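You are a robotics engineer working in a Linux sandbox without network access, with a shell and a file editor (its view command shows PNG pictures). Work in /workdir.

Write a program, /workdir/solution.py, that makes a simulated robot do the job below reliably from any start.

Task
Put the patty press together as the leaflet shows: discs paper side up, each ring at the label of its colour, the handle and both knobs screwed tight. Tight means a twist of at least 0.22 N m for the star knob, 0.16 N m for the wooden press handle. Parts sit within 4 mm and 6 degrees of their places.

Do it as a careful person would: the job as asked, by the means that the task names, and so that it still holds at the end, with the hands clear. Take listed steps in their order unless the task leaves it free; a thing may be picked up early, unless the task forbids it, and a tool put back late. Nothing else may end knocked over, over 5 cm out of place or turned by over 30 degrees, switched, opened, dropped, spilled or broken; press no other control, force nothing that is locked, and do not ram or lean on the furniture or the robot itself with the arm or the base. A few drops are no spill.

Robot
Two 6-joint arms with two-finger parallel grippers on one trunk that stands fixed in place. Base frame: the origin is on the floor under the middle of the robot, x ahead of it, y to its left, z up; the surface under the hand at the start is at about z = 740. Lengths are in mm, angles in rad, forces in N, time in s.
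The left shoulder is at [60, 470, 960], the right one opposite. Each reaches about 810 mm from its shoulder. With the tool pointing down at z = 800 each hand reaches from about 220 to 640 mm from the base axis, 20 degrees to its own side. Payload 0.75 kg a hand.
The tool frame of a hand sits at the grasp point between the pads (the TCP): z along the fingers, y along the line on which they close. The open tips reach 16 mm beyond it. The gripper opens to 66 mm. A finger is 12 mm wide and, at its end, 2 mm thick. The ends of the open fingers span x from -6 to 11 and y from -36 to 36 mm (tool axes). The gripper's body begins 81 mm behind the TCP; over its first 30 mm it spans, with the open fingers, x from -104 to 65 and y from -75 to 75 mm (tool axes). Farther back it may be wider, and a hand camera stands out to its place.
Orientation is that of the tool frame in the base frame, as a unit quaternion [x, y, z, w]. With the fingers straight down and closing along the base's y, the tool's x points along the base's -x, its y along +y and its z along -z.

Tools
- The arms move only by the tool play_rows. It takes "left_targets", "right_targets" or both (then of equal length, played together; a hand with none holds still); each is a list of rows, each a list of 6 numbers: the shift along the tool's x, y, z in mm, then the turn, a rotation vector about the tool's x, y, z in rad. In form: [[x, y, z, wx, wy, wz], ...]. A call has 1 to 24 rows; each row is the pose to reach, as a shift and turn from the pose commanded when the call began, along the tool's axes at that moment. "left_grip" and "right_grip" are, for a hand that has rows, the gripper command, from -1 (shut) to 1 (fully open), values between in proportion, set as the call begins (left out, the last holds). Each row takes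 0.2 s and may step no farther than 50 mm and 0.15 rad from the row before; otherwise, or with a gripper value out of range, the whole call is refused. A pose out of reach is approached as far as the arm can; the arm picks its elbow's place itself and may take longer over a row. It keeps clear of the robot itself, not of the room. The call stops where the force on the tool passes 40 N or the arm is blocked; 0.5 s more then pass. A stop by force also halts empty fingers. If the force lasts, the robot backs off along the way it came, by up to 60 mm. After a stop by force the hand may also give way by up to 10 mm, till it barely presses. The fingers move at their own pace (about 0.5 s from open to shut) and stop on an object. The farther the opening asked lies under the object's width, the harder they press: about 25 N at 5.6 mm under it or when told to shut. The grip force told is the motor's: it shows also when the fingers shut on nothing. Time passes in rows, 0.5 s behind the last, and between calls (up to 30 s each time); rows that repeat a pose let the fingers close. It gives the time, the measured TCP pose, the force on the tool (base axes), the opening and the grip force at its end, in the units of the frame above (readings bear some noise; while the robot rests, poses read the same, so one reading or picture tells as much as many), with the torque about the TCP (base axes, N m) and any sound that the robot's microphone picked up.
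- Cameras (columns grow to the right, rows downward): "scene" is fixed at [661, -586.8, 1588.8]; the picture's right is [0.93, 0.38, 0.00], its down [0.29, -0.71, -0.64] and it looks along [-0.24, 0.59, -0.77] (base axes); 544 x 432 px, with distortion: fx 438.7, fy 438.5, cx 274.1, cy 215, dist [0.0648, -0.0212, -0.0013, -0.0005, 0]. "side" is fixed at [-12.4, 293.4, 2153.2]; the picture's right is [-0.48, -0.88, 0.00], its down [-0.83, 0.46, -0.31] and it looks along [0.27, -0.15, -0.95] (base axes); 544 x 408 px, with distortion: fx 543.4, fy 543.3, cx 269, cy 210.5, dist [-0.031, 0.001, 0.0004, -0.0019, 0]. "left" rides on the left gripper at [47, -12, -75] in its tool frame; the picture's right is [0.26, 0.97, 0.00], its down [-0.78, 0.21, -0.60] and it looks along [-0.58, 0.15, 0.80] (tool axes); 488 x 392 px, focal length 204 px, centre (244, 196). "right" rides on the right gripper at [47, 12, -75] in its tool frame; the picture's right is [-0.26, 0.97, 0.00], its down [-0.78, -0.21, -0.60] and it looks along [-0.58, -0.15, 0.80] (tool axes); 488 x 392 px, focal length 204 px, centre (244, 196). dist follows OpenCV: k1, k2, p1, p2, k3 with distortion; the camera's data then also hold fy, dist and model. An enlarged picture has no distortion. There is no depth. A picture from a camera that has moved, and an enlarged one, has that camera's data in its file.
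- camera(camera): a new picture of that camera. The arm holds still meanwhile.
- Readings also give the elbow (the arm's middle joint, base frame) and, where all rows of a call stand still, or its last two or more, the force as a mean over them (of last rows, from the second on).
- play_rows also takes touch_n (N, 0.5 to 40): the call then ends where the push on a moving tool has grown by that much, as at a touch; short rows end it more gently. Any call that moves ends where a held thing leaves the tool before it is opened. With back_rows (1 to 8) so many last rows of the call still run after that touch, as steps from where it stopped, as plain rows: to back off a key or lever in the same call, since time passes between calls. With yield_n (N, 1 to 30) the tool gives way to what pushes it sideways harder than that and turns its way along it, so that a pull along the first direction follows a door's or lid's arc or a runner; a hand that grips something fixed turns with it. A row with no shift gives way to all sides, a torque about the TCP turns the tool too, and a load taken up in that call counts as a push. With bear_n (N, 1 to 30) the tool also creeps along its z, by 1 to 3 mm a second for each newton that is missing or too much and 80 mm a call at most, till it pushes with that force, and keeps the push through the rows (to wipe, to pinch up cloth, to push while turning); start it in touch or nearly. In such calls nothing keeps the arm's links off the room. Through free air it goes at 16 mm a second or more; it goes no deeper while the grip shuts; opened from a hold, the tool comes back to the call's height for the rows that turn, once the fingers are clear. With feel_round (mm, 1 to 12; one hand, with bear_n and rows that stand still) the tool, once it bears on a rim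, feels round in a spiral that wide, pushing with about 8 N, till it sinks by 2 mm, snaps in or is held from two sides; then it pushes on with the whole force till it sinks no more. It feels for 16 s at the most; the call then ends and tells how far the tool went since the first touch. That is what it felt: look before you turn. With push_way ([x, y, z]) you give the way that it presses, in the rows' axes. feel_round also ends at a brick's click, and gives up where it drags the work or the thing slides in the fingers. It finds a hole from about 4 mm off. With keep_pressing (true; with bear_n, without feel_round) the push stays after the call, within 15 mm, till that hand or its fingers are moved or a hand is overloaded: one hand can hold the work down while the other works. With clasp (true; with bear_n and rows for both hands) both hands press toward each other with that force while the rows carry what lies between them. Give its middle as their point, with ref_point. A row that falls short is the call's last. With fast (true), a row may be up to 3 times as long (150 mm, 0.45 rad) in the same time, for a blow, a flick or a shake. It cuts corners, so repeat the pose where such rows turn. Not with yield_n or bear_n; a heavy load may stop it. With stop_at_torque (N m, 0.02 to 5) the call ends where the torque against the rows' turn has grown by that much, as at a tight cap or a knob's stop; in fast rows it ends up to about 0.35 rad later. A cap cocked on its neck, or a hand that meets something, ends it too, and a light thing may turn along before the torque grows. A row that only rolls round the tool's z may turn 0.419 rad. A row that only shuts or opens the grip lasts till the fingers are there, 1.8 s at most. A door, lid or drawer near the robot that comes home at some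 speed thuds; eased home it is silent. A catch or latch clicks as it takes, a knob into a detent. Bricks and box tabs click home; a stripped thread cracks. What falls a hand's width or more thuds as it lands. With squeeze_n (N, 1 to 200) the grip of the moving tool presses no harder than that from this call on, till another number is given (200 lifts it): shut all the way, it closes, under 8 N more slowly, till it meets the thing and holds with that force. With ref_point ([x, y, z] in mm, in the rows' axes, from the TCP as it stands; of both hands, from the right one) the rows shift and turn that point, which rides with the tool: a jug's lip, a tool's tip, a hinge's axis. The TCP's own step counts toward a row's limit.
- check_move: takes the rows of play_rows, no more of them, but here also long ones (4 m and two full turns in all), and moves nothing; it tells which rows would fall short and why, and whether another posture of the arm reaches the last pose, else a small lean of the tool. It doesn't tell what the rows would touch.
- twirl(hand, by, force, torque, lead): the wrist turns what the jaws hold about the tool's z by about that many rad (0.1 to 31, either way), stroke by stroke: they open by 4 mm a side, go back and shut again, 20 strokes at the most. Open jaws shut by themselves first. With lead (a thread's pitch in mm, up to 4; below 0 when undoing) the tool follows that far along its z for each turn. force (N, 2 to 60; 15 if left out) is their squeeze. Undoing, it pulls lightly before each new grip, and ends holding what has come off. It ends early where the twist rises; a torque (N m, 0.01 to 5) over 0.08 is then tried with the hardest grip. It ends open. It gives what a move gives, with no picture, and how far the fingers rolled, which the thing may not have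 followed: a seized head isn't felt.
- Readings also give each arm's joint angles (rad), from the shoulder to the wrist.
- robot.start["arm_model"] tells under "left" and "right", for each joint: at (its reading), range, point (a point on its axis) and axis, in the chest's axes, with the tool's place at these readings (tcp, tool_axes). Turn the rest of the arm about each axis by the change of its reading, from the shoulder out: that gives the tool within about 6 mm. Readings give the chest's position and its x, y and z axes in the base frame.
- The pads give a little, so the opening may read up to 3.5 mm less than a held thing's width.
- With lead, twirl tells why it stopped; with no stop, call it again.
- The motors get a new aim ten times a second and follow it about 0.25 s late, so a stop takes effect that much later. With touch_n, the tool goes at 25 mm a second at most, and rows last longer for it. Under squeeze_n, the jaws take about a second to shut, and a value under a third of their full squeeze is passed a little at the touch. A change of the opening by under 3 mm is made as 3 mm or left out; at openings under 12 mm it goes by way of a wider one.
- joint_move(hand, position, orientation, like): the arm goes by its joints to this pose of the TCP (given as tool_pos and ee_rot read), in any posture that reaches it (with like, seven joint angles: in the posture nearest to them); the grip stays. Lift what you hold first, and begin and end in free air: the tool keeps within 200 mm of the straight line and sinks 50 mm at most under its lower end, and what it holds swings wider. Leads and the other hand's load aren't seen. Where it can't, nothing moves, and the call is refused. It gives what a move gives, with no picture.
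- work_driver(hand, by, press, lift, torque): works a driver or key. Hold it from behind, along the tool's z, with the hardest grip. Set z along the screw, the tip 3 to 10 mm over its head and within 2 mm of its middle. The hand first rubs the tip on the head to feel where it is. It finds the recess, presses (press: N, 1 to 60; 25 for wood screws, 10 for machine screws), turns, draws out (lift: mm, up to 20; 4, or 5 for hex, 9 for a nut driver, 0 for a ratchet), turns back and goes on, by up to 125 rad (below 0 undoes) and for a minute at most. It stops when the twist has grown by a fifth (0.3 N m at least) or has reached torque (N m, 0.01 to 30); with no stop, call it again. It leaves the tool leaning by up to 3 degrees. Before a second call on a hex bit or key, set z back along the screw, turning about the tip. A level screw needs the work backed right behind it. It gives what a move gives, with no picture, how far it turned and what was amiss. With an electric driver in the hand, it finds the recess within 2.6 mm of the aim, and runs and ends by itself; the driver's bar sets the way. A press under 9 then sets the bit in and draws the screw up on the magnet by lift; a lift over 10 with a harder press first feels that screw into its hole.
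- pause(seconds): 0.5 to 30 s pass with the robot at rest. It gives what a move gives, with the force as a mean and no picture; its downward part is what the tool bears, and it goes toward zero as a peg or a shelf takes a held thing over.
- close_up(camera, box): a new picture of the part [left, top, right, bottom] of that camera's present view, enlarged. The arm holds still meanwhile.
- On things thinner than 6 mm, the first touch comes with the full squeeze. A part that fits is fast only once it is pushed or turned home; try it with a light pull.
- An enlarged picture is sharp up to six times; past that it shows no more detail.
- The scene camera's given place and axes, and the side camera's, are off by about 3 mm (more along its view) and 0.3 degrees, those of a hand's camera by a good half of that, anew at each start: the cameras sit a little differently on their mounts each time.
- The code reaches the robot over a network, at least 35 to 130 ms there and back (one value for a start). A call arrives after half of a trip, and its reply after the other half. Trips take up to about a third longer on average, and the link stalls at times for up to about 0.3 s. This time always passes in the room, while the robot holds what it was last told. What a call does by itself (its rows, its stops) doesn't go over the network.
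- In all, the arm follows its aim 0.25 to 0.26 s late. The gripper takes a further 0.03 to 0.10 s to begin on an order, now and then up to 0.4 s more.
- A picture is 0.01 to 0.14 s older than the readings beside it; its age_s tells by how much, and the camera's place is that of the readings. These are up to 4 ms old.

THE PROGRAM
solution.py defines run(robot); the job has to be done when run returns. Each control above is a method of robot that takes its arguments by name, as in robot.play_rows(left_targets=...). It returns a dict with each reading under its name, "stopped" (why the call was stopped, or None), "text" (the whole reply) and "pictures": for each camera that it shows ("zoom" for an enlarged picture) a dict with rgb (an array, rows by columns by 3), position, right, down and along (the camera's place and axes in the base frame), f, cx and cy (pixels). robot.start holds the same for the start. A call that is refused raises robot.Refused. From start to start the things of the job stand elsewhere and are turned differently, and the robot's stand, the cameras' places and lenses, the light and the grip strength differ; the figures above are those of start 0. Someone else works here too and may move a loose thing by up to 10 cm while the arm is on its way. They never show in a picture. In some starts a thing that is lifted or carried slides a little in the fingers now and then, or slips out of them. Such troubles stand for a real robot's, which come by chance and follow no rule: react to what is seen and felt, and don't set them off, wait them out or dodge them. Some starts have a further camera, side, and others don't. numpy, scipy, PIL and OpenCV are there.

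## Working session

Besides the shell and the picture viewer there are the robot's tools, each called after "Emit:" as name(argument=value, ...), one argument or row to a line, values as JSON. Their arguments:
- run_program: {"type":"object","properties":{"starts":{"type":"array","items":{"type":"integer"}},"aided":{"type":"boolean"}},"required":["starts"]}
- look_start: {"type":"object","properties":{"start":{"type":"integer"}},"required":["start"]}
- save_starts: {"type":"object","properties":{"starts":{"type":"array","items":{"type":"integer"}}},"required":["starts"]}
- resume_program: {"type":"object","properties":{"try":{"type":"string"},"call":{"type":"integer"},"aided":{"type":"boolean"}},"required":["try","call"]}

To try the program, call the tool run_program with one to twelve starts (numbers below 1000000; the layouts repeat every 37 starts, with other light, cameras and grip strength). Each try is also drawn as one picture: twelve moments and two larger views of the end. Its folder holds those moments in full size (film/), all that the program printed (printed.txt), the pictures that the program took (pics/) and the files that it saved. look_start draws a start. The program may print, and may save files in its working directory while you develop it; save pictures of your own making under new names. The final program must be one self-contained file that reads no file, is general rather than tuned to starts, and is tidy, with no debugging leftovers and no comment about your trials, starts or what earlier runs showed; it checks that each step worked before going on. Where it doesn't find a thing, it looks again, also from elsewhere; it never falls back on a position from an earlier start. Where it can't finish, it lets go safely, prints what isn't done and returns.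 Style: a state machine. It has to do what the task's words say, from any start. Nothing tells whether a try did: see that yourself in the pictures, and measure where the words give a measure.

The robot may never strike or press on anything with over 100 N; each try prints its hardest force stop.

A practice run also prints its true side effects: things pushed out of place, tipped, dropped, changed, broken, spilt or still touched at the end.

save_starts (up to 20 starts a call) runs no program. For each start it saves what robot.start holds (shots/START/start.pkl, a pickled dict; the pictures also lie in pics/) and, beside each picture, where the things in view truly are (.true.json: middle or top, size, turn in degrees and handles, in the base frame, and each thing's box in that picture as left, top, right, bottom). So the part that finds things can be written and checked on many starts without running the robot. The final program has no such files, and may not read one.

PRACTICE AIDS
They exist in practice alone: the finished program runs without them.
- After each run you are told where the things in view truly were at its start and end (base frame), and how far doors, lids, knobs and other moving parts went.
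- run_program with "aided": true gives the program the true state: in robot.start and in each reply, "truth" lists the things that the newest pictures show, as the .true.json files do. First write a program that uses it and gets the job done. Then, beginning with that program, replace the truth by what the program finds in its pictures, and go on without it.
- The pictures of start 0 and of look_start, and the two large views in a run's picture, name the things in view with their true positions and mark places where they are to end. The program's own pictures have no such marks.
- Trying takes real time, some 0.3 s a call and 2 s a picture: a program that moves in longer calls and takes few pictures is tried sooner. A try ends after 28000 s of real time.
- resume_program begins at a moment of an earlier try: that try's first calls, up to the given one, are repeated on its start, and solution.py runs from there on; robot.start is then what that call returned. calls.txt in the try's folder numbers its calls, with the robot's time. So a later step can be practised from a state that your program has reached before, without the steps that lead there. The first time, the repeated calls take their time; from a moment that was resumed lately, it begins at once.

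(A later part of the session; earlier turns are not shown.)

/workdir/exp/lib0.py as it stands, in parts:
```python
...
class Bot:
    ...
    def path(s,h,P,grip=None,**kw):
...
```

Emit:
run_program(
  starts=[282,283,285,286,276,277,266,269,279,287,289,265],
)

```text
start 282: the program ran to its end; ended at 3215 s after 2924 calls; force stops 0; side effects: none; picture: runs/043_start282/film.png
truly, at the start (base frame, mm): patty press base middle [559.0, -50.0, 797.0], turned -82.0 degrees; lifter disc middle [370.0, 217.0, 744.0], turned 25.0 degrees; red mould ring middle [570.0, 355.0, 753.0], turned -86.0 degrees; press follower middle [631.0, 172.0, 758.0], turned -96.0 degrees; lifter disc middle [445.0, 279.0, 744.0], turned -87.0 degrees; yellow mould ring middle [555.0, 168.0, 753.0], turned 83.0 degrees; press follower middle [464.0, 198.0, 758.0], turned -91.0 degrees; lifter disc middle [429.0, 362.0, 744.0], turned -47.0 degrees; green mould ring middle [602.0, 259.0, 753.0], turned 91.0 degrees; press follower middle [716.0, 188.0, 758.0], turned 91.0 degrees; press bar middle [448.0, -29.0, 752.0], turned -92.0 degrees; stop sleeve middle [601.0, -403.0, 763.0], turned 142.0 degrees; press spring middle [575.0, -288.0, 755.0], turned -51.0 degrees; stop sleeve middle [421.0, -343.0, 763.0], turned 10.0 degrees; press spring middle [690.0, -393.0, 755.0], turned 61.0 degrees; star knob middle [477.0, -295.0, 752.0], turned 35.0 degrees
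truly, at the end (base frame, mm): patty press base middle [557.0, -51.0, 797.0], turned -83.0 degrees; lifter disc middle [564.0, -50.0, 758.0], turned 98.0 degrees; red mould ring middle [554.0, 27.0, 767.0], turned -42.0 degrees; press follower middle [563.0, -51.0, 781.0], turned -52.0 degrees; lifter disc middle [574.0, -127.0, 758.0], turned -88.0 degrees; yellow mould ring middle [564.0, -51.0, 767.0], turned 156.0 degrees; press follower middle [554.0, 28.0, 781.0], turned 44.0 degrees; lifter disc middle [555.0, 27.0, 758.0], turned 102.0 degrees; green mould ring middle [575.0, -127.0, 767.0], turned 60.0 degrees; press follower middle [575.0, -127.0, 781.0], turned 120.0 degrees; press bar middle [564.0, -50.0, 812.0], turned -83.0 degrees; stop sleeve middle [582.0, -185.0, 777.0], turned -159.0 degrees; press spring middle [547.0, 86.0, 827.0], turned -7.0 degrees; stop sleeve middle [547.0, 86.0, 777.0], turned 65.0 degrees; press spring middle [582.0, -186.0, 827.0], turned 73.0 degrees; star knob middle [547.0, 86.0, 854.0], turned 74.0 degrees
The press is put together.

start 283: the program ran to its end; ended at 2644 s after 2118 calls; force stops 0; side effects: none; picture: runs/043_start283/film.png
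truly, at the start (base frame, mm): patty press base middle [460.0, -81.0, 797.0], turned -92.0 degrees; lifter disc middle [326.0, 168.0, 744.0], turned -164.0 degrees; red mould ring middle [476.0, 373.0, 753.0], turned 164.0 degrees; press follower middle [654.0, 194.0, 758.0], turned -154.0 degrees; lifter disc middle [306.0, 262.0, 744.0], turned 30.0 degrees; yellow mould ring middle [435.0, 145.0, 753.0], turned 105.0 degrees; press follower middle [578.0, 291.0, 758.0], turned 147.0 degrees; lifter disc middle [377.0, 346.0, 744.0], turned 58.0 degrees; green mould ring middle [486.0, 249.0, 753.0], turned -85.0 degrees; press follower middle [672.0, 365.0, 758.0], turned -43.0 degrees; press bar middle [364.0, -67.0, 752.0], turned -91.0 degrees; stop sleeve middle [344.0, -442.0, 763.0], turned 74.0 degrees; press spring middle [548.0, -75.0, 755.0], turned -84.0 degrees; stop sleeve middle [535.0, -381.0, 763.0], turned 156.0 degrees; press spring middle [299.0, -203.0, 755.0], turned -24.0 degrees; star knob middle [286.0, -113.0, 752.0], turned -90.0 degrees
truly, at the end (base frame, mm): patty press base middle [459.0, -80.0, 797.0], turned -91.0 degrees; lifter disc middle [469.0, -2.0, 758.0], turned -162.0 degrees; red mould ring middle [469.0, -2.0, 767.0], turned -1.0 degrees; press follower middle [464.0, -159.0, 781.0], turned 162.0 degrees; lifter disc middle [465.0, -158.0, 758.0], turned -59.0 degrees; yellow mould ring middle [467.0, -82.0, 767.0], turned -164.0 degrees; press follower middle [470.0, -2.0, 781.0], turned 72.0 degrees; lifter disc middle [467.0, -81.0, 758.0], turned -93.0 degrees; green mould ring middle [465.0, -159.0, 767.0], turned 156.0 degrees; press follower middle [466.0, -82.0, 781.0], turned -116.0 degrees; press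 bar middle [467.0, -81.0, 812.0], turned -91.0 degrees; stop sleeve middle [464.0, -217.0, 777.0], turned 134.0 degrees; press spring middle [470.0, 56.0, 827.0], turned -23.0 degrees; stop sleeve middle [470.0, 57.0, 777.0], turned -101.0 degrees; press spring middle [464.0, -216.0, 827.0], turned 36.0 degrees; star knob middle [470.0, 57.0, 854.0], turned -29.0 degrees
The press is put together.

start 285: the program ran to its end; ended at 2425 s after 1999 calls; force stops 0; side effects: none; picture: runs/043_start285/film.png
truly, at the start (base frame, mm): patty press base middle [479.0, 3.0, 797.0], turned -94.0 degrees; lifter disc middle [371.0, 182.0, 744.0], turned -61.0 degrees; red mould ring middle [480.0, 411.0, 753.0], turned 91.0 degrees; press follower middle [585.0, -56.0, 758.0], turned 5.0 degrees; lifter disc middle [387.0, 300.0, 744.0], turned -159.0 degrees; yellow mould ring middle [587.0, 151.0, 753.0], turned -83.0 degrees; press follower middle [641.0, 272.0, 758.0], turned -69.0 degrees; lifter disc middle [389.0, 405.0, 744.0], turned 136.0 degrees; green mould ring middle [488.0, 321.0, 753.0], turned -119.0 degrees; press follower middle [600.0, 391.0, 758.0], turned -105.0 degrees; press bar middle [368.0, -46.0, 752.0], turned 91.0 degrees; stop sleeve middle [559.0, -232.0, 763.0], turned 25.0 degrees; press spring middle [698.0, -339.0, 755.0], turned -100.0 degrees; stop sleeve middle [683.0, -386.0, 763.0], turned -80.0 degrees; press spring middle [447.0, -364.0, 755.0], turned -10.0 degrees; star knob middle [436.0, -199.0, 752.0], turned 4.0 degrees
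truly, at the end (base frame, mm): patty press base middle [477.0, 3.0, 797.0], turned -93.0 degrees; lifter disc middle [484.0, 3.0, 758.0], turned -32.0 degrees; red mould ring middle [488.0, 81.0, 767.0], turned 166.0 degrees; press follower middle [480.0, -74.0, 781.0], turned -69.0 degrees; lifter disc middle [489.0, 81.0, 758.0], turned 67.0 degrees; yellow mould ring middle [484.0, 4.0, 767.0], turned -85.0 degrees; press follower middle [484.0, 5.0, 781.0], turned -24.0 degrees; lifter disc middle [480.0, -75.0, 758.0], turned 0.0 degrees; green mould ring middle [480.0, -74.0, 767.0], turned -75.0 degrees; press follower middle [488.0, 81.0, 781.0], turned -166.0 degrees; press bar middle [484.0, 2.0, 812.0], turned 87.0 degrees; stop sleeve middle [492.0, 140.0, 777.0], turned 56.0 degrees; press spring middle [477.0, -135.0, 827.0], turned -53.0 degrees; stop sleeve middle [477.0, -134.0, 777.0], turned -20.0 degrees; press spring middle [491.0, 139.0, 827.0], turned 63.0 degrees; star knob middle [477.0, -134.0, 854.0], turned -30.0 degrees
The press is put together.

start 286: the program ran to its end; ended at 3259 s after 2715 calls; force stops 0; side effects: none; picture: runs/043_start286/film.png
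truly, at the start (base frame, mm): patty press base middle [508.0, -61.0, 797.0], turned -93.0 degrees; lifter disc middle [347.0, 189.0, 744.0], turned 96.0 degrees; red mould ring middle [481.0, 353.0, 753.0], turned -72.0 degrees; press follower middle [546.0, 152.0, 758.0], turned -91.0 degrees; lifter disc middle [309.0, 264.0, 744.0], turned -178.0 degrees; yellow mould ring middle [462.0, 167.0, 753.0], turned -87.0 degrees; press follower middle [627.0, 225.0, 758.0], turned 79.0 degrees; lifter disc middle [362.0, 357.0, 744.0], turned -143.0 degrees; green mould ring middle [475.0, 261.0, 753.0], turned -94.0 degrees; press follower middle [581.0, 362.0, 758.0], turned -35.0 degrees; press bar middle [380.0, -31.0, 752.0], turned -94.0 degrees; stop sleeve middle [397.0, -218.0, 763.0], turned 146.0 degrees; press spring middle [375.0, -421.0, 755.0], turned -156.0 degrees; stop sleeve middle [486.0, -270.0, 763.0], turned 88.0 degrees; press spring middle [447.0, -481.0, 755.0], turned 178.0 degrees; star knob middle [428.0, -282.0, 752.0], turned 19.0 degrees
truly, at the end (base frame, mm): patty press base middle [507.0, -62.0, 797.0], turned -94.0 degrees; lifter disc middle [516.0, -63.0, 758.0], turned 50.0 degrees; red mould ring middle [519.0, 15.0, 767.0], turned 77.0 degrees; press follower middle [510.0, -139.0, 781.0], turned -45.0 degrees; lifter disc middle [520.0, 15.0, 758.0], turned 93.0 degrees; yellow mould ring middle [515.0, -64.0, 767.0], turned -132.0 degrees; press follower middle [515.0, -65.0, 781.0], turned 93.0 degrees; lifter disc middle [511.0, -140.0, 758.0], turned 52.0 degrees; green mould ring middle [510.0, -140.0, 767.0], turned 102.0 degrees; press follower middle [518.0, 15.0, 781.0], turned -111.0 degrees; press bar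 middle [515.0, -63.0, 812.0], turned -94.0 degrees; stop sleeve middle [524.0, 75.0, 777.0], turned -166.0 degrees; press spring middle [507.0, -198.0, 827.0], turned -82.0 degrees; stop sleeve middle [507.0, -199.0, 777.0], turned 119.0 degrees; press spring middle [524.0, 73.0, 827.0], turned -108.0 degrees; star knob middle [524.0, 74.0, 854.0], turned 10.0 degrees
The press is put together.

start 276: the program ran to its end; ended at 2718 s after 2384 calls; force stops 0; side effects: none; picture: runs/043_start276/film.png
truly, at the start (base frame, mm): patty press base middle [502.0, -6.0, 797.0], turned -99.0 degrees; lifter disc middle [368.0, 188.0, 744.0], turned -89.0 degrees; red mould ring middle [432.0, 397.0, 753.0], turned 103.0 degrees; press follower middle [557.0, 318.0, 758.0], turned -62.0 degrees; lifter disc middle [300.0, 288.0, 744.0], turned -175.0 degrees; yellow mould ring middle [490.0, 227.0, 753.0], turned -82.0 degrees; press follower middle [282.0, 200.0, 758.0], turned 5.0 degrees; lifter disc middle [325.0, 439.0, 744.0], turned -138.0 degrees; green mould ring middle [476.0, 307.0, 753.0], turned -91.0 degrees; press follower middle [389.0, 300.0, 758.0], turned -94.0 degrees; press bar middle [381.0, -55.0, 752.0], turned 96.0 degrees; stop sleeve middle [326.0, -376.0, 763.0], turned -13.0 degrees; press spring middle [469.0, -333.0, 755.0], turned -172.0 degrees; stop sleeve middle [389.0, -386.0, 763.0], turned 120.0 degrees; press spring middle [314.0, -39.0, 755.0], turned 66.0 degrees; star knob middle [310.0, -284.0, 752.0], turned -63.0 degrees
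truly, at the end (base frame, mm): patty press base middle [501.0, -7.0, 797.0], turned -99.0 degrees; lifter disc middle [522.0, 69.0, 758.0], turned 134.0 degrees; red mould ring middle [522.0, 69.0, 767.0], turned -92.0 degrees; press follower middle [495.0, -83.0, 781.0], turned -16.0 degrees; lifter disc middle [496.0, -84.0, 758.0], turned -131.0 degrees; yellow mould ring middle [509.0, -7.0, 767.0], turned -67.0 degrees; press follower middle [523.0, 69.0, 781.0], turned -130.0 degrees; lifter disc middle [509.0, -8.0, 758.0], turned 72.0 degrees; green mould ring middle [495.0, -84.0, 767.0], turned 104.0 degrees; press follower middle [509.0, -8.0, 781.0], turned 101.0 degrees; press bar middle [509.0, -8.0, 812.0], turned 80.0 degrees; stop sleeve middle [486.0, -143.0, 777.0], turned 18.0 degrees; press spring middle [487.0, -143.0, 827.0], turned -157.0 degrees; stop sleeve middle [531.0, 128.0, 777.0], turned -177.0 degrees; press spring middle [532.0, 127.0, 827.0], turned 80.0 degrees; star knob middle [532.0, 127.0, 854.0], turned -30.0 degrees
The press is put together.

start 277: the program ran to its end; ended at 3192 s after 2790 calls; force stops 0; side effects: none; picture: runs/043_start277/film.png
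truly, at the start (base frame, mm): patty press base middle [535.0, -11.0, 797.0], turned -88.0 degrees; lifter disc middle [391.0, 217.0, 744.0], turned 26.0 degrees; red mould ring middle [490.0, 402.0, 753.0], turned -90.0 degrees; press follower middle [600.0, 332.0, 758.0], turned -33.0 degrees; lifter disc middle [397.0, 300.0, 744.0], turned -68.0 degrees; yellow mould ring middle [508.0, 210.0, 753.0], turned -79.0 degrees; press follower middle [333.0, 389.0, 758.0], turned 7.0 degrees; lifter disc middle [417.0, 408.0, 744.0], turned -87.0 degrees; green mould ring middle [509.0, 306.0, 753.0], turned 8.0 degrees; press follower middle [756.0, 366.0, 758.0], turned -71.0 degrees; press bar middle [390.0, 0.0, 752.0], turned -90.0 degrees; stop sleeve middle [553.0, -298.0, 763.0], turned -134.0 degrees; press spring middle [442.0, -122.0, 755.0], turned 76.0 degrees; stop sleeve middle [445.0, -166.0, 763.0], turned 62.0 degrees; press spring middle [436.0, -347.0, 755.0], turned -100.0 degrees; star knob middle [415.0, -277.0, 752.0], turned -58.0 degrees
truly, at the end (base frame, mm): patty press base middle [534.0, -11.0, 797.0], turned -88.0 degrees; lifter disc middle [542.0, -12.0, 758.0], turned -25.0 degrees; red mould ring middle [539.0, 66.0, 767.0], turned 58.0 degrees; press follower middle [542.0, -11.0, 781.0], turned 29.0 degrees; lifter disc middle [544.0, -90.0, 758.0], turned -83.0 degrees; yellow mould ring middle [543.0, -11.0, 767.0], turned -139.0 degrees; press follower middle [539.0, 67.0, 781.0], turned -158.0 degrees; lifter disc middle [540.0, 67.0, 758.0], turned 108.0 degrees; green mould ring middle [544.0, -89.0, 767.0], turned -22.0 degrees; press follower middle [544.0, -89.0, 781.0], turned -75.0 degrees; press bar middle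 [542.0, -12.0, 812.0], turned -88.0 degrees; stop sleeve middle [538.0, 126.0, 777.0], turned -73.0 degrees; press spring middle [545.0, -148.0, 827.0], turned 64.0 degrees; stop sleeve middle [546.0, -148.0, 777.0], turned 48.0 degrees; press spring middle [539.0, 126.0, 827.0], turned -39.0 degrees; star knob middle [546.0, -148.0, 854.0], turned 44.0 degrees
grasp (disc at the yellow label): the disc isn't seen where it should be
grasp (spring on the red side's post): the fingers don't get down beside the spring
The press is put together.

start 266: the program ran to its end; ended at 2386 s after 1886 calls; force stops 0; side effects: none; picture: runs/043_start266/film.png
truly, at the start (base frame, mm): patty press base middle [445.0, -11.0, 797.0], turned -90.0 degrees; lifter disc middle [373.0, 199.0, 744.0], turned 79.0 degrees; red mould ring middle [531.0, 353.0, 753.0], turned -113.0 degrees; press follower middle [538.0, 237.0, 758.0], turned -81.0 degrees; lifter disc middle [322.0, 296.0, 744.0], turned -169.0 degrees; yellow mould ring middle [451.0, 221.0, 753.0], turned -100.0 degrees; press follower middle [679.0, 302.0, 758.0], turned 154.0 degrees; lifter disc middle [365.0, 381.0, 744.0], turned 117.0 degrees; green mould ring middle [445.0, 322.0, 753.0], turned -87.0 degrees; press follower middle [708.0, 397.0, 758.0], turned 140.0 degrees; press bar middle [300.0, 32.0, 752.0], turned -94.0 degrees; stop sleeve middle [559.0, 57.0, 763.0], turned -105.0 degrees; press spring middle [421.0, -332.0, 755.0], turned -106.0 degrees; stop sleeve middle [291.0, -319.0, 763.0], turned -177.0 degrees; press spring middle [542.0, -393.0, 755.0], turned 163.0 degrees; star knob middle [365.0, -265.0, 752.0], turned -77.0 degrees
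truly, at the end (base frame, mm): patty press base middle [444.0, -11.0, 797.0], turned -89.0 degrees; lifter disc middle [452.0, 68.0, 758.0], turned 109.0 degrees; red mould ring middle [452.0, 68.0, 767.0], turned -22.0 degrees; press follower middle [453.0, 68.0, 781.0], turned -20.0 degrees; lifter disc middle [453.0, -88.0, 758.0], turned 56.0 degrees; yellow mould ring middle [453.0, -10.0, 767.0], turned -100.0 degrees; press follower middle [453.0, -89.0, 781.0], turned 154.0 degrees; lifter disc middle [452.0, -10.0, 758.0], turned 12.0 degrees; green mould ring middle [453.0, -88.0, 767.0], turned 34.0 degrees; press follower middle [454.0, -10.0, 781.0], turned -1.0 degrees; press bar middle [452.0, -11.0, 812.0], turned -89.0 degrees; stop sleeve middle [451.0, 127.0, 777.0], turned -119.0 degrees; press spring middle [451.0, 126.0, 827.0], turned -91.0 degrees; stop sleeve middle [454.0, -147.0, 777.0], turned -147.0 degrees; press spring middle [454.0, -148.0, 827.0], turned -167.0 degrees; star knob middle [454.0, -147.0, 854.0], turned -13.0 degrees
The press is put together.

start 269: the program ran to its end; ended at 2897 s after 2379 calls; force stops 0; side effects: none; picture: runs/043_start269/film.png
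truly, at the start (base frame, mm): patty press base middle [498.0, -53.0, 797.0], turned -90.0 degrees; lifter disc middle [377.0, 167.0, 744.0], turned -66.0 degrees; red mould ring middle [641.0, 325.0, 753.0], turned -177.0 degrees; press follower middle [574.0, 177.0, 758.0], turned -9.0 degrees; lifter disc middle [403.0, 254.0, 744.0], turned -120.0 degrees; yellow mould ring middle [492.0, 184.0, 753.0], turned -75.0 degrees; press follower middle [567.0, 293.0, 758.0], turned 174.0 degrees; lifter disc middle [444.0, 352.0, 744.0], turned 100.0 degrees; green mould ring middle [495.0, 265.0, 753.0], turned -90.0 degrees; press follower middle [756.0, 272.0, 758.0], turned -99.0 degrees; press bar middle [396.0, -54.0, 752.0], turned -88.0 degrees; stop sleeve middle [598.0, 24.0, 763.0], turned 125.0 degrees; press spring middle [588.0, -242.0, 755.0], turned -146.0 degrees; stop sleeve middle [463.0, -267.0, 763.0], turned 59.0 degrees; press spring middle [604.0, -302.0, 755.0], turned -86.0 degrees; star knob middle [399.0, -268.0, 752.0], turned 67.0 degrees
truly, at the end (base frame, mm): patty press base middle [497.0, -54.0, 797.0], turned -90.0 degrees; lifter disc middle [505.0, 24.0, 758.0], turned -68.0 degrees; red mould ring middle [504.0, 25.0, 767.0], turned -103.0 degrees; press follower middle [504.0, -55.0, 781.0], turned 21.0 degrees; lifter disc middle [504.0, -132.0, 758.0], turned 135.0 degrees; yellow mould ring middle [504.0, -55.0, 767.0], turned -60.0 degrees; press follower middle [504.0, 25.0, 781.0], turned -82.0 degrees; lifter disc middle [504.0, -54.0, 758.0], turned 160.0 degrees; green mould ring middle [504.0, -132.0, 767.0], turned 135.0 degrees; press follower middle [505.0, -132.0, 781.0], turned -114.0 degrees; press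 bar middle [504.0, -54.0, 812.0], turned -90.0 degrees; stop sleeve middle [505.0, 84.0, 777.0], turned 17.0 degrees; press spring middle [504.0, -191.0, 827.0], turned -178.0 degrees; stop sleeve middle [504.0, -190.0, 777.0], turned 105.0 degrees; press spring middle [506.0, 83.0, 827.0], turned 1.0 degrees; star knob middle [504.0, -191.0, 854.0], turned 45.0 degrees
grasp (disc at the green label): the disc isn't seen where it should be
The press is put together.

start 279: the program ran to its end; ended at 2802 s after 2331 calls; force stops 0; side effects: none; picture: runs/043_start279/film.png
truly, at the start (base frame, mm): patty press base middle [496.0, -90.0, 797.0], turned -88.0 degrees; lifter disc middle [333.0, 148.0, 744.0], turned 85.0 degrees; red mould ring middle [524.0, 296.0, 753.0], turned -94.0 degrees; press follower middle [521.0, 215.0, 758.0], turned -87.0 degrees; lifter disc middle [330.0, 261.0, 744.0], turned 165.0 degrees; yellow mould ring middle [445.0, 152.0, 753.0], turned -97.0 degrees; press follower middle [607.0, 316.0, 758.0], turned -131.0 degrees; lifter disc middle [317.0, 364.0, 744.0], turned -87.0 degrees; green mould ring middle [444.0, 231.0, 753.0], turned -3.0 degrees; press follower middle [580.0, 411.0, 758.0], turned 129.0 degrees; press bar middle [340.0, -50.0, 752.0], turned -90.0 degrees; stop sleeve middle [388.0, -173.0, 763.0], turned -30.0 degrees; press spring middle [716.0, -347.0, 755.0], turned -53.0 degrees; stop sleeve middle [311.0, -308.0, 763.0], turned -178.0 degrees; press spring middle [439.0, -437.0, 755.0], turned -119.0 degrees; star knob middle [490.0, -300.0, 752.0], turned -34.0 degrees
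truly, at the end (base frame, mm): patty press base middle [496.0, -89.0, 797.0], turned -88.0 degrees; lifter disc middle [501.0, -11.0, 758.0], turned 82.0 degrees; red mould ring middle [500.0, -10.0, 767.0], turned -80.0 degrees; press follower middle [500.0, -10.0, 781.0], turned -117.0 degrees; lifter disc middle [503.0, -89.0, 758.0], turned -121.0 degrees; yellow mould ring middle [503.0, -89.0, 767.0], turned 7.0 degrees; press follower middle [507.0, -168.0, 781.0], turned 79.0 degrees; lifter disc middle [506.0, -167.0, 758.0], turned 64.0 degrees; green mould ring middle [506.0, -168.0, 767.0], turned -48.0 degrees; press follower middle [502.0, -90.0, 781.0], turned 69.0 degrees; press bar middle [503.0, -90.0, 812.0], turned -88.0 degrees; stop sleeve middle [509.0, -226.0, 777.0], turned -14.0 degrees; press spring middle [509.0, -226.0, 827.0], turned -39.0 degrees; stop sleeve middle [499.0, 48.0, 777.0], turned -28.0 degrees; press spring middle [499.0, 48.0, 827.0], turned 121.0 degrees; star knob middle [509.0, -226.0, 854.0], turned -73.0 degrees
The press is put together.

start 287: the program ran to its end; ended at 2960 s after 2634 calls; force stops 0; side effects: none; picture: runs/043_start287/film.png
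truly, at the start (base frame, mm): patty press base middle [559.0, -24.0, 797.0], turned -91.0 degrees; lifter disc middle [380.0, 200.0, 744.0], turned -150.0 degrees; red mould ring middle [471.0, 410.0, 753.0], turned -94.0 degrees; press follower middle [582.0, 328.0, 758.0], turned -91.0 degrees; lifter disc middle [381.0, 303.0, 744.0], turned 33.0 degrees; yellow mould ring middle [467.0, 206.0, 753.0], turned -80.0 degrees; press follower middle [585.0, 218.0, 758.0], turned 148.0 degrees; lifter disc middle [348.0, 386.0, 744.0], turned -114.0 degrees; green mould ring middle [486.0, 318.0, 753.0], turned -111.0 degrees; press follower middle [665.0, 334.0, 758.0], turned 165.0 degrees; press bar middle [443.0, -15.0, 752.0], turned 79.0 degrees; stop sleeve middle [592.0, -248.0, 763.0], turned -127.0 degrees; press spring middle [454.0, -399.0, 755.0], turned 65.0 degrees; stop sleeve middle [429.0, -214.0, 763.0], turned -104.0 degrees; press spring middle [338.0, -378.0, 755.0], turned -167.0 degrees; star knob middle [345.0, -275.0, 752.0], turned -141.0 degrees
truly, at the end (base frame, mm): patty press base middle [559.0, -23.0, 797.0], turned -91.0 degrees; lifter disc middle [567.0, -23.0, 758.0], turned 91.0 degrees; red mould ring middle [569.0, 53.0, 767.0], turned 55.0 degrees; press follower middle [569.0, 54.0, 781.0], turned -151.0 degrees; lifter disc middle [569.0, 54.0, 758.0], turned -54.0 degrees; yellow mould ring middle [567.0, -22.0, 767.0], turned 177.0 degrees; press follower middle [567.0, -23.0, 781.0], turned -152.0 degrees; lifter disc middle [566.0, -101.0, 758.0], turned 157.0 degrees; green mould ring middle [567.0, -101.0, 767.0], turned -156.0 degrees; press follower middle [567.0, -102.0, 781.0], turned -42.0 degrees;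 press bar middle [566.0, -24.0, 812.0], turned 89.0 degrees; stop sleeve middle [565.0, -160.0, 777.0], turned -111.0 degrees; press spring middle [570.0, 113.0, 827.0], turned 141.0 degrees; stop sleeve middle [570.0, 114.0, 777.0], turned -43.0 degrees; press spring middle [566.0, -161.0, 827.0], turned 137.0 degrees; star knob middle [564.0, -161.0, 854.0], turned 164.0 degrees
The press is put together.

start 289: the program ran to its end; ended at 3909 s after 3216 calls; force stops 2, the hardest at 40 N; side effects: none; picture: runs/043_start289/film.png
truly, at the start (base frame, mm): patty press base middle [597.0, -47.0, 797.0], turned -100.0 degrees; lifter disc middle [470.0, 155.0, 744.0], turned 83.0 degrees; red mould ring middle [597.0, 361.0, 753.0], turned -88.0 degrees; press follower middle [633.0, 175.0, 758.0], turned -92.0 degrees; lifter disc middle [413.0, 269.0, 744.0], turned 82.0 degrees; yellow mould ring middle [555.0, 182.0, 753.0], turned -99.0 degrees; press follower middle [745.0, 239.0, 758.0], turned -55.0 degrees; lifter disc middle [426.0, 351.0, 744.0], turned -95.0 degrees; green mould ring middle [553.0, 276.0, 753.0], turned -101.0 degrees; press follower middle [678.0, 327.0, 758.0], turned -179.0 degrees; press bar middle [422.0, -72.0, 752.0], turned -93.0 degrees; stop sleeve middle [475.0, -140.0, 763.0], turned 88.0 degrees; press spring middle [561.0, -316.0, 755.0], turned -50.0 degrees; stop sleeve middle [609.0, -251.0, 763.0], turned -46.0 degrees; press spring middle [493.0, -232.0, 755.0], turned -117.0 degrees; star knob middle [476.0, -297.0, 752.0], turned -70.0 degrees
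truly, at the end (base frame, mm): patty press base middle [597.0, -47.0, 797.0], turned -100.0 degrees; lifter disc middle [604.0, -48.0, 758.0], turned 41.0 degrees; red mould ring middle [619.0, 28.0, 767.0], turned -7.0 degrees; press follower middle [603.0, -48.0, 781.0], turned -62.0 degrees; lifter disc middle [591.0, -125.0, 758.0], turned -25.0 degrees; yellow mould ring middle [603.0, -48.0, 767.0], turned -129.0 degrees; press follower middle [591.0, -126.0, 781.0], turned -115.0 degrees; lifter disc middle [618.0, 29.0, 758.0], turned 43.0 degrees; green mould ring middle [591.0, -126.0, 767.0], turned 168.0 degrees; press follower middle [619.0, 28.0, 781.0], turned 135.0 degrees; press bar middle [604.0, -49.0, 812.0], turned -100.0 degrees; stop sleeve middle [628.0, 87.0, 777.0], turned 90.0 degrees; press spring middle [628.0, 86.0, 827.0], turned -67.0 degrees; stop sleeve middle [581.0, -184.0, 777.0], turned -75.0 degrees; press spring middle [581.0, -183.0, 827.0], turned -115.0 degrees; star knob middle [582.0, -183.0, 854.0], turned -96.0 degrees
insert (bar): the hand is held up
recover (bar): the hand is held up
carry (bar): stopped in row 4 (right hand): the force on the tool passed its limit at 40 N (the readings are from after the stop); the commanded pose is now the measured one
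carry (bar): stopped in row 5 (right hand): the force on the tool passed its limit at 40 N (the readings are from after the stop); the commanded pose is now the measured one
grasp (bar): the bar isn't seen where it should be
The press is put together.

start 265: the program ran to its end; ended at 3171 s after 2745 calls; force stops 0; side effects: none; picture: runs/043_start265/film.png
truly, at the start (base frame, mm): patty press base middle [505.0, -80.0, 797.0], turned -86.0 degrees; lifter disc middle [452.0, 145.0, 744.0], turned 170.0 degrees; red mould ring middle [495.0, 355.0, 753.0], turned -72.0 degrees; press follower middle [751.0, 232.0, 758.0], turned 134.0 degrees; lifter disc middle [416.0, 251.0, 744.0], turned 63.0 degrees; yellow mould ring middle [574.0, 153.0, 753.0], turned -101.0 degrees; press follower middle [655.0, 202.0, 758.0], turned 167.0 degrees; lifter disc middle [401.0, 403.0, 744.0], turned 126.0 degrees; green mould ring middle [517.0, 260.0, 753.0], turned -81.0 degrees; press follower middle [650.0, 350.0, 758.0], turned -112.0 degrees; press bar middle [405.0, -66.0, 752.0], turned -89.0 degrees; stop sleeve middle [599.0, -86.0, 763.0], turned 132.0 degrees; press spring middle [606.0, -413.0, 755.0], turned -132.0 degrees; stop sleeve middle [431.0, -341.0, 763.0], turned -121.0 degrees; press spring middle [596.0, -366.0, 755.0], turned 31.0 degrees; star knob middle [351.0, -288.0, 752.0], turned 9.0 degrees
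truly, at the end (base frame, mm): patty press base middle [505.0, -80.0, 797.0], turned -86.0 degrees; lifter disc middle [518.0, -157.0, 758.0], turned 109.0 degrees; red mould ring middle [507.0, -2.0, 767.0], turned -87.0 degrees; press follower middle [519.0, -157.0, 781.0], turned -92.0 degrees; lifter disc middle [508.0, -3.0, 758.0], turned 63.0 degrees; yellow mould ring middle [512.0, -80.0, 767.0], turned -101.0 degrees; press follower middle [512.0, -80.0, 781.0], turned -73.0 degrees; lifter disc middle [513.0, -81.0, 758.0], turned 172.0 degrees; green mould ring middle [518.0, -157.0, 767.0], turned -155.0 degrees; press follower middle [507.0, -2.0, 781.0], turned -157.0 degrees; press bar middle [512.0, -81.0, 812.0], turned -86.0 degrees; stop sleeve middle [522.0, -216.0, 777.0], turned 178.0 degrees; press spring middle [504.0, 56.0, 827.0], turned -162.0 degrees; stop sleeve middle [505.0, 57.0, 777.0], turned 107.0 degrees; press spring middle [522.0, -216.0, 827.0], turned 66.0 degrees; star knob middle [522.0, -217.0, 854.0], turned 29.0 degrees
The press is put together.
```

```bash
cd /workdir && cp solution.py tmp/solution_043.py && cat exp/ends.py exp/ends2.py && python3 exp/ends.py 043 && cp tmp/m.png tmp/ends_a.png && python3 exp/ends2.py 043 && cp tmp/m.png tmp/ends_b.png; ls runs/043_start289 runs/043_start289/pics | head -20; ls runs/043_start289/pics | wc -l; grep -n -v "joint_move$\|play_rows$\|camera$\|close_up$" runs/043_start289/calls.txt | head -30
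```

```text
import sys,glob,cv2,numpy as np,os
ims=[]
for r in sorted(glob.glob('runs/'+sys.argv[1]+'_*'),key=lambda r:int(r.split('start')[1])):
    fs=sorted([f for f in glob.glob(r+'/pics/*') if not f.endswith('.json') and 'zoom' not in f],key=lambda f:int(os.path.basename(f).split('_')[0]))
    im=cv2.imread(fs[-1]); im=cv2.resize(im,(440,354)); cv2.putText(im,r[5:],(5,18),0,.6,(0,255,255),2); ims.append(im)
while len(ims)%4: ims.append(ims[0]*0)
cv2.imwrite('tmp/m.png',np.vstack([np.hstack(ims[i:i+4]) for i in range(0,len(ims),4)]))
import sys,glob,cv2,numpy as np,os
ims=[]
for r in sorted(glob.glob('runs/'+sys.argv[1]+'_*'),key=lambda r:int(r.split('start')[1])):
    im=cv2.imread(sorted(glob.glob(r+'/film/*'))[-1]); h,w=im.shape[:2]
    im=cv2.resize(im[int(h*.25):int(h*.75),int(w*.35):int(w*.85)],(440,350),interpolation=cv2.INTER_CUBIC); cv2.putText(im,r[5:],(5,18),0,.6,(0,255,255),2); ims.append(im)
while len(ims)%4: ims.append(ims[0]*0)
cv2.imwrite('tmp/m.png',np.vstack([np.hstack(ims[i:i+4]) for i in range(0,len(ims),4)]))
runs/043_start289:
calls.txt
film
film.png
pics
printed.txt
solution.py

runs/043_start289/pics:
000_left.json
000_left.png
000_right.json
000_right.png
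000_scene.json
000_scene.png
000_side.json
000_side.png
015_zoom.json
015_zoom.png
016_right.json
938
```

View /workdir/tmp/ends_a.png

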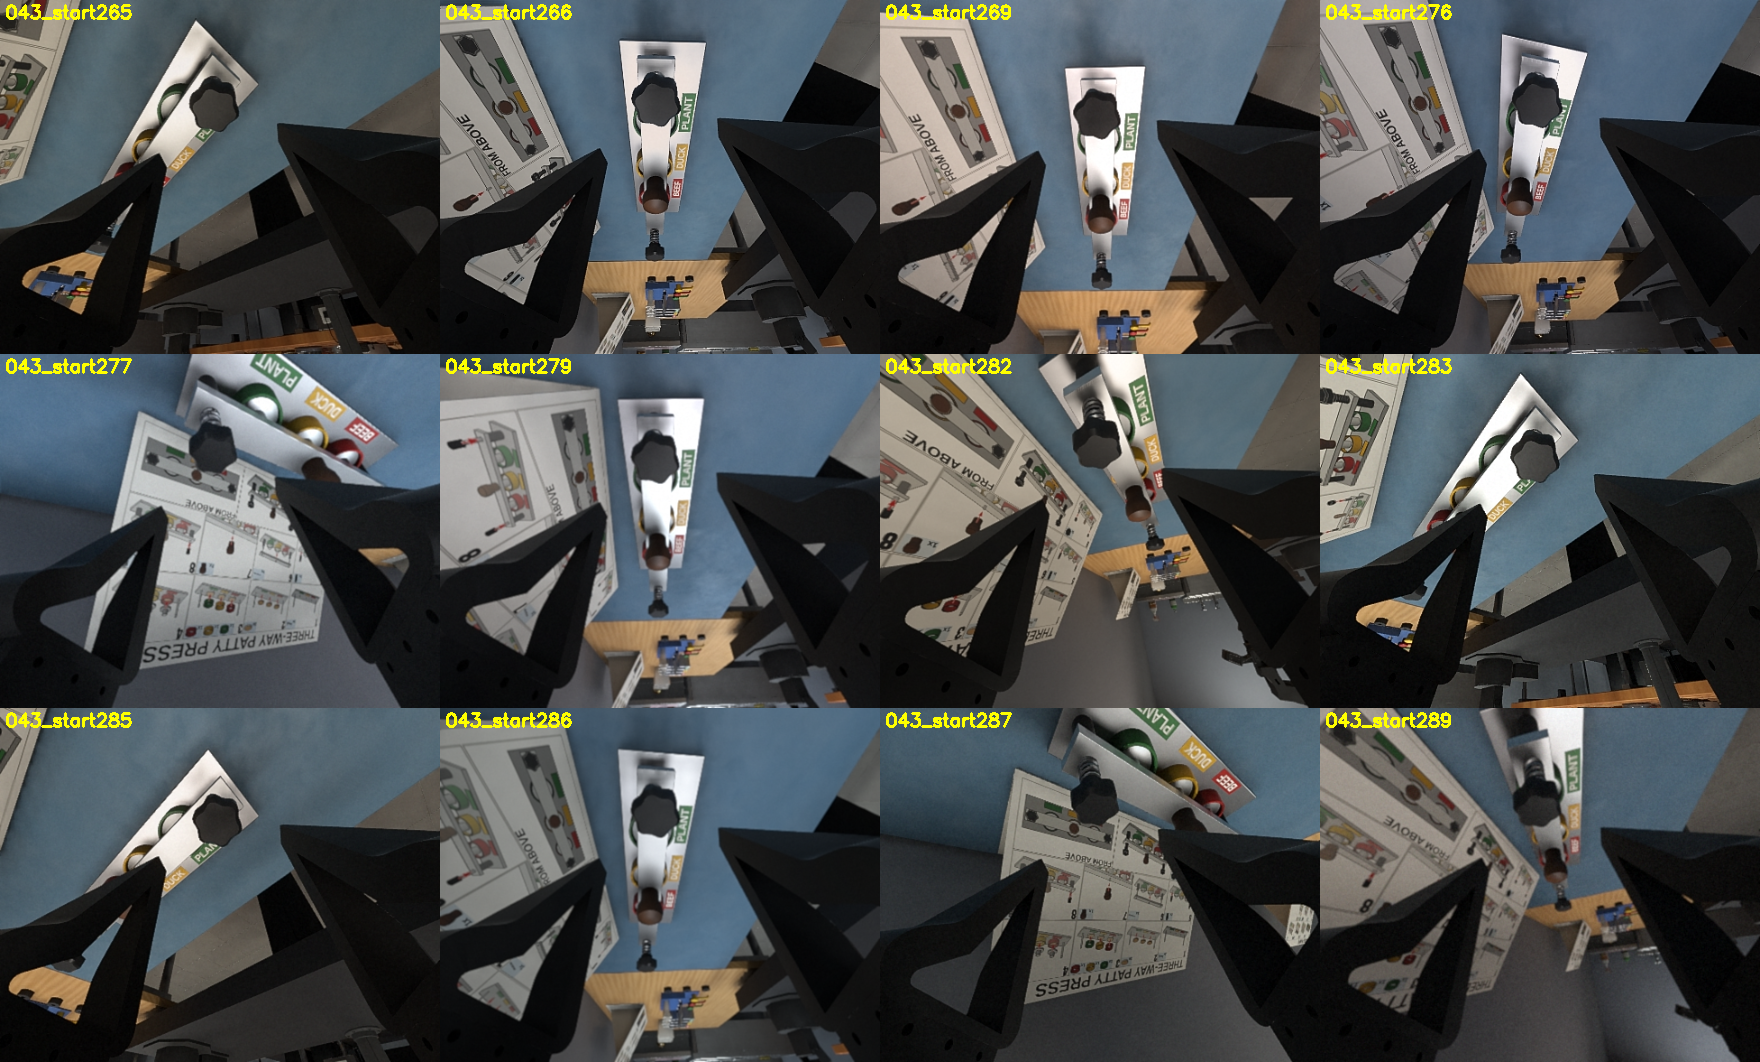

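View /workdir/tmp/ends_b.png

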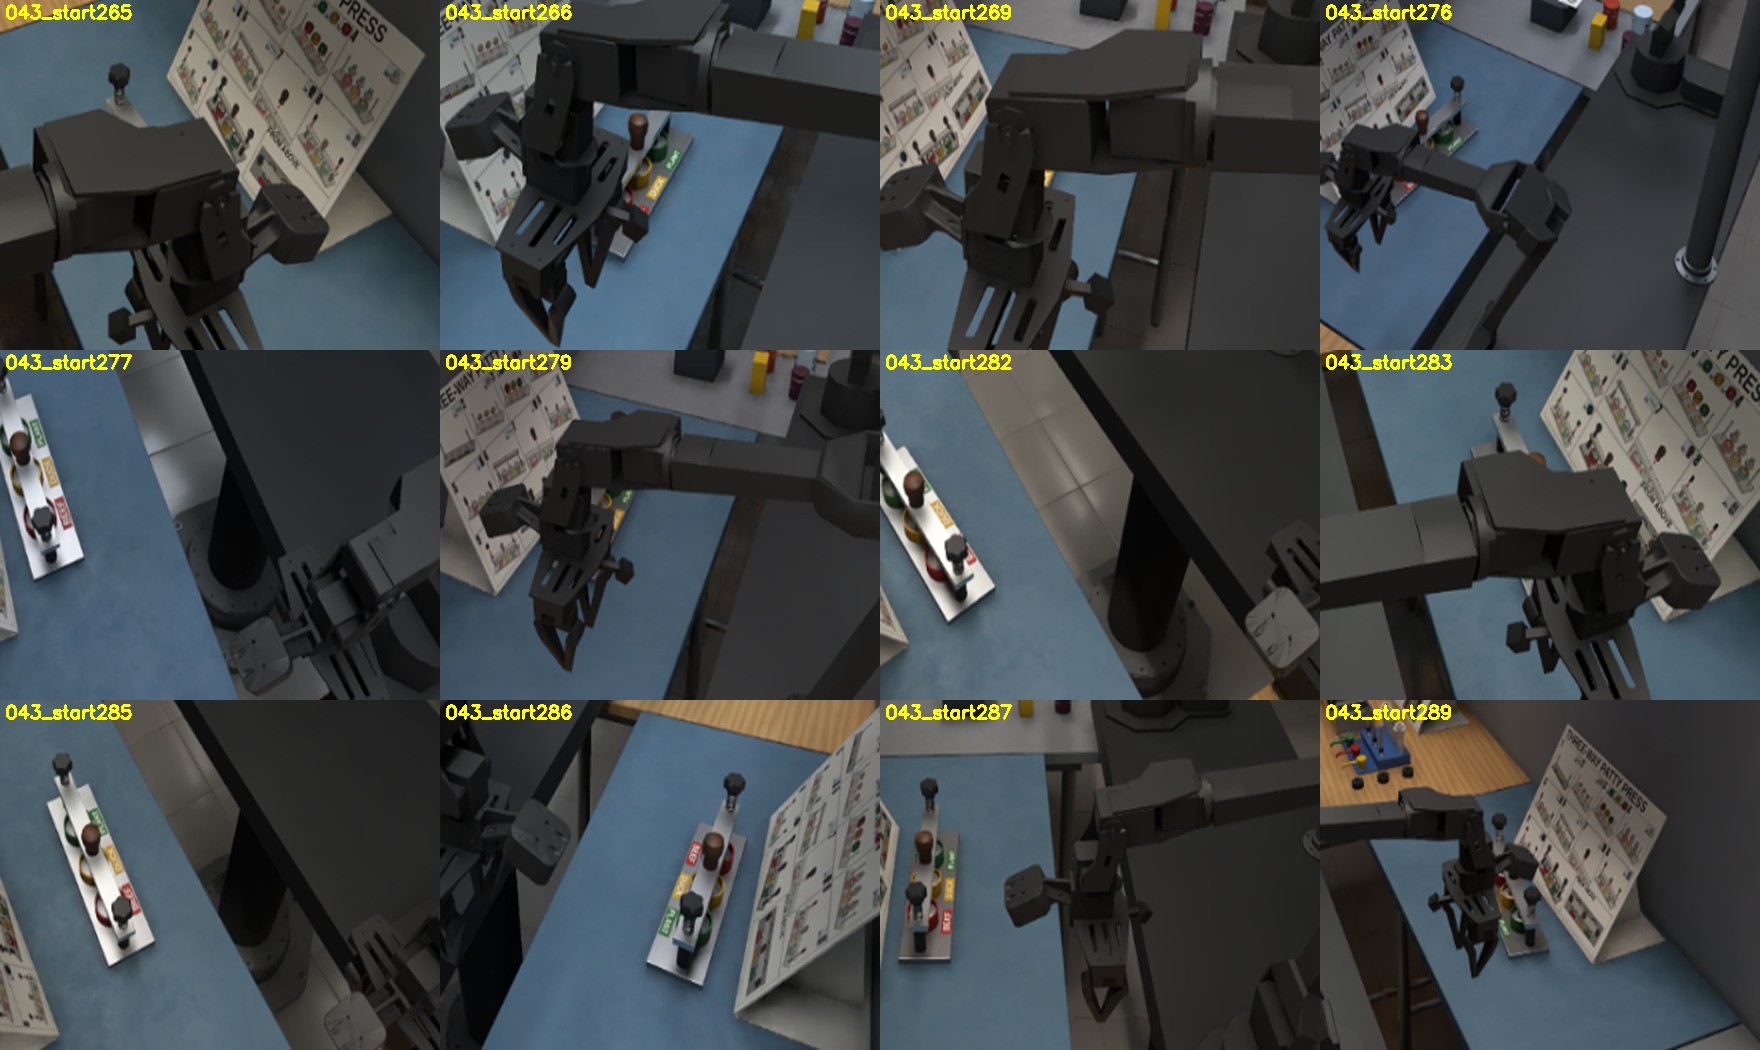

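```bash
cd /workdir && cat > exp/strokes.py <<'E'
import sys,glob,re
# strokes from calls.txt alone: between two (camera, close_up) pairs of the screw loop
for r in sorted(glob.glob('runs/'+sys.argv[1]+'_*')):
    C=[(int(a),float(b),c) for a,b,c in re.findall(r'(\d+) ([\d.]+) s (\w+)',open(r+'/calls.txt').read())]
    idx=[i for i in range(1,len(C)) if C[i][2]=='close_up' and C[i-1][2]=='camera']
    groups=[];last=-9
    for k,(a,b) in enumerate(zip(idx,idx[1:])):
        rows=[round(C[i][1]-C[i-1][1],1) for i in range(a+1,b) if C[i][2]=='play_rows']
        other=[C[i][2] for i in range(a+1,b-1) if C[i][2] in('camera','close_up')]
        if not other and len(rows) in(4,5) and b-a<32:
            if k!=last+1: groups.append([])
            groups[-1].append((C[a][0],rows[2])); last=k
    print(r[5:])
    for g in groups:
        if len(g)>6: print('   call %4d n %2d'%(g[0][0],len(g)+1),' '.join(str(d) for n,d in g))
E
python3 exp/strokes.py 043 | cut -c1-230
```

```text
043_start265
   call 1425 n 16 4.3 4.3 4.3 4.2 4.2 4.2 4.3 4.2 4.6 4.6 4.7 4.3 6.2 4.1 1.8
   call 1967 n 37 2.8 2.8 2.9 2.8 2.8 2.8 2.8 2.9 2.8 2.8 2.8 2.8 2.8 2.9 2.9 2.8 2.8 2.8 2.8 2.8 2.8 2.9 2.8 3.0 2.8 2.9 2.8 2.8 2.8 2.9 2.8 2.8 2.8 2.8 3.8 3.1
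043_start266
   call  894 n 16 4.3 4.3 4.3 4.3 4.2 4.2 4.3 4.3 4.3 4.3 4.4 5.4 5.5 6.6 1.3
   call 1518 n  8 1.7 5.5 1.7 5.5 5.5 5.3 1.2
043_start269
   call 1216 n 24 4.8 4.8 4.8 4.8 4.8 4.9 5.0 4.8 4.8 5.5 5.4 5.5 6.6 8.6 8.3 10.2 8.2 7.4 8.6 7.4 8.2 7.8 6.6
   call 1851 n 20 4.9 4.8 5.2 5.2 5.2 5.3 4.9 4.8 5.1 5.2 5.2 5.0 5.2 5.0 4.6 5.2 5.4 6.5 1.3
043_start276
   call  995 n 26 4.2 3.8 3.9 4.2 3.7 4.6 4.6 4.5 3.8 3.7 4.1 3.9 3.8 4.1 5.3 8.2 10.2 9.8 9.7 7.5 9.0 9.3 10.2 9.4 7.2
   call 1606 n 36 2.7 2.8 2.7 2.8 2.8 2.7 3.0 2.8 2.8 2.8 2.8 2.8 2.8 2.8 2.8 2.8 2.8 2.8 2.8 2.8 2.7 2.8 2.8 2.8 2.8 2.8 2.8 2.7 2.8 2.7 2.7 5.0 5.0 6.6 1.4
043_start277
   call 1216 n 24 3.2 3.2 3.6 3.5 3.1 3.2 3.2 3.1 3.2 3.2 3.2 3.2 3.2 3.2 5.4 6.2 5.4 6.2 9.8 8.5 1.9 9.4 4.5
   call 1901 n 37 2.8 2.8 2.8 2.9 3.0 2.8 2.7 2.8 2.8 2.8 2.8 2.8 2.8 2.8 2.8 2.8 2.8 2.8 2.8 2.7 2.7 2.7 2.8 2.7 2.7 2.8 2.7 2.8 2.8 2.8 5.2 5.0 5.2 5.0 4.5 2.4
   call 2499 n 21 4.8 4.8 4.7 4.6 4.8 4.8 4.6 4.6 4.5 4.6 4.6 4.7 4.9 4.6 4.6 5.4 5.4 5.4 4.6 1.2
043_start279
   call 1212 n 15 4.8 5.5 5.2 4.7 4.8 6.4 4.8 5.2 5.2 5.4 5.8 5.4 3.6 1.1
   call 1744 n 21 5.2 5.6 4.7 4.6 5.0 5.6 4.6 5.0 5.6 5.2 5.6 5.2 5.8 4.6 5.4 5.2 5.4 7.0 1.2 1.7
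043_start282
   call 1402 n 24 4.0 3.2 3.9 3.1 3.6 3.1 3.1 3.9 3.2 3.1 3.1 5.1 4.2 3.2 7.4 5.4 5.3 5.6 6.1 10.2 1.3 9.0 1.5
   call 2032 n 37 2.8 2.8 2.7 2.8 2.8 2.8 2.8 2.7 2.7 2.7 2.7 2.8 2.8 2.7 2.8 2.7 2.7 2.9 2.7 2.8 2.7 2.8 2.8 2.8 2.7 2.8 2.8 2.8 2.8 2.7 2.8 2.7 5.0 4.9 2.9 1.1
   call 2657 n 20 5.0 5.2 5.2 5.2 4.9 5.2 5.0 5.2 5.1 5.0 5.0 4.5 4.7 4.5 5.2 5.4 5.0 6.3 1.0
043_start283
   call 1161 n 15 5.4 5.3 5.4 5.3 5.3 5.3 5.3 5.4 5.2 4.9 9.0 8.6 9.1 2.3
   call 1564 n 21 4.8 4.7 4.8 4.7 4.6 4.7 4.8 4.6 4.7 4.6 4.6 4.8 4.8 4.7 4.7 5.5 5.5 5.9 2.2 1.3
043_start285
   call  960 n 23 3.7 3.8 3.8 3.8 3.8 3.8 4.2 3.8 3.8 3.8 6.3 3.8 5.4 5.4 5.4 5.4 7.4 9.4 2.4 9.9 11.0 9.9
043_start286
   call 1269 n 26 4.8 4.9 4.8 4.8 4.8 4.8 6.4 5.2 4.8 5.4 5.8 5.5 7.0 9.4 9.0 9.8 9.0 9.5 9.8 10.2 9.4 7.5 11.0 9.8 1.6
   call 1920 n 37 2.7 2.8 2.8 2.8 2.8 2.9 2.8 2.8 2.8 2.8 2.9 2.8 2.8 2.8 2.8 2.8 2.8 2.8 2.8 2.7 2.7 2.7 2.8 2.8 2.8 2.8 2.8 2.8 2.8 2.8 2.8 2.8 5.0 5.0 3.1 1.4
043_start287
   call 1141 n 22 3.2 3.1 5.2 3.2 3.2 4.0 3.2 4.0 3.2 4.0 3.2 5.2 3.2 5.4 8.2 5.4 8.2 6.9 9.0 3.2 1.6
   call 1744 n 37 2.8 2.8 2.8 2.7 2.8 2.7 2.7 2.7 2.8 2.8 2.8 2.8 2.8 2.8 2.8 2.8 2.8 2.7 2.8 2.8 2.8 3.0 2.8 2.7 2.7 2.8 2.8 2.7 2.7 2.8 2.8 2.8 4.9 5.1 4.1 3.0
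   call 2349 n 21 5.2 5.5 5.5 4.8 5.1 5.2 5.6 5.0 5.6 4.8 5.0 5.1 5.0 5.0 5.2 5.4 5.8 5.4 5.6 1.2
043_start289
   call 1622 n 25 5.3 5.7 5.3 6.0 3.6 3.6 4.0 3.3 4.0 3.3 3.6 5.5 7.9 9.4 7.8 7.9 9.1 5.5 8.2 11.1 10.7 9.5 1.1 1.2
   call 2273 n 37 2.9 2.9 2.8 2.9 3.2 3.2 3.2 2.8 2.9 3.2 2.8 4.1 4.1 2.9 4.1 3.3 3.2 2.9 2.9 2.9 2.8 2.9 2.8 3.0 2.9 2.8 3.3 2.9 2.8 3.3 5.0 5.0 7.0 7.1 2.6 1.1
   call 2907 n 23 5.3 5.1 5.3 4.8 5.9 4.9 4.6 5.2 5.3 5.2 5.3 5.6 5.2 7.1 7.0 5.5 5.9 5.4 5.5 5.5 4.0 1.1
```

```bash
cd /workdir && ls runs/043_start289/pics | grep -v json | awk -F_ '$1>1150 && $1<1600' | sort -n | tr '\n' ' '; cat > exp/seq.py <<'E'
import sys,glob,cv2,numpy as np,os
r,a,b=sys.argv[1],int(sys.argv[2]),int(sys.argv[3])
num=lambda f:int(os.path.basename(f).split('_')[0])
fs=sorted([f for f in glob.glob('runs/'+r+'/pics/*') if not f.endswith('.json') and a<=num(f)<=b],key=num)
ims=[]
for f in fs[:30]:
    im=cv2.resize(cv2.imread(f),(305,245)); cv2.putText(im,os.path.basename(f)[:-4],(5,18),0,.6,(0,255,255),2); ims.append(im)
while len(ims)%6: ims.append(ims[0]*0)
cv2.imwrite('tmp/m.png',np.vstack([np.hstack(ims[i:i+6]) for i in range(0,len(ims),6)]))
E
python3 exp/seq.py 043_start289 1250 1600
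```

```text
1162_right.png 1163_zoom.png 1168_right.png 1173_zoom.png 1188_zoom.png 1191_zoom.png 1192_right.png 1198_zoom.png 1220_left.png 1228_zoom.png 1244_zoom.png 1249_zoom.png 1250_left.png 1254_zoom.png 1255_left.png 1286_left.png 1287_zoom.png 1294_right.png 1300_zoom.png 1314_zoom.png 1317_zoom.png 1318_right.png 1323_zoom.png 1324_right.png 1353_right.png 1354_zoom.png 1359_right.png 1367_zoom.png 1377_zoom.png 1380_zoom.png 1381_right.png 1387_zoom.png 1388_right.png 1425_zoom.png 1426_right.png 1433_zoom.png 1454_right.png 1460_zoom.png 1461_zoom.png 1473_right.png 1474_zoom.png 1478_right.png 1485_zoom.png 1496_zoom.png 1500_zoom.png 1501_right.png 1507_zoom.png 1508_right.png 1534_right.png 1535_zoom.png 1538_right.png 1539_zoom.png 1542_right.png 1545_right.png 1548_right.png 1551_right.png 1554_right.png 1555_zoom.png 1559_right.png 1564_zoom.png 1581_zoom.png 1584_zoom.png 1585_right.png 1591_zoom.png 
```

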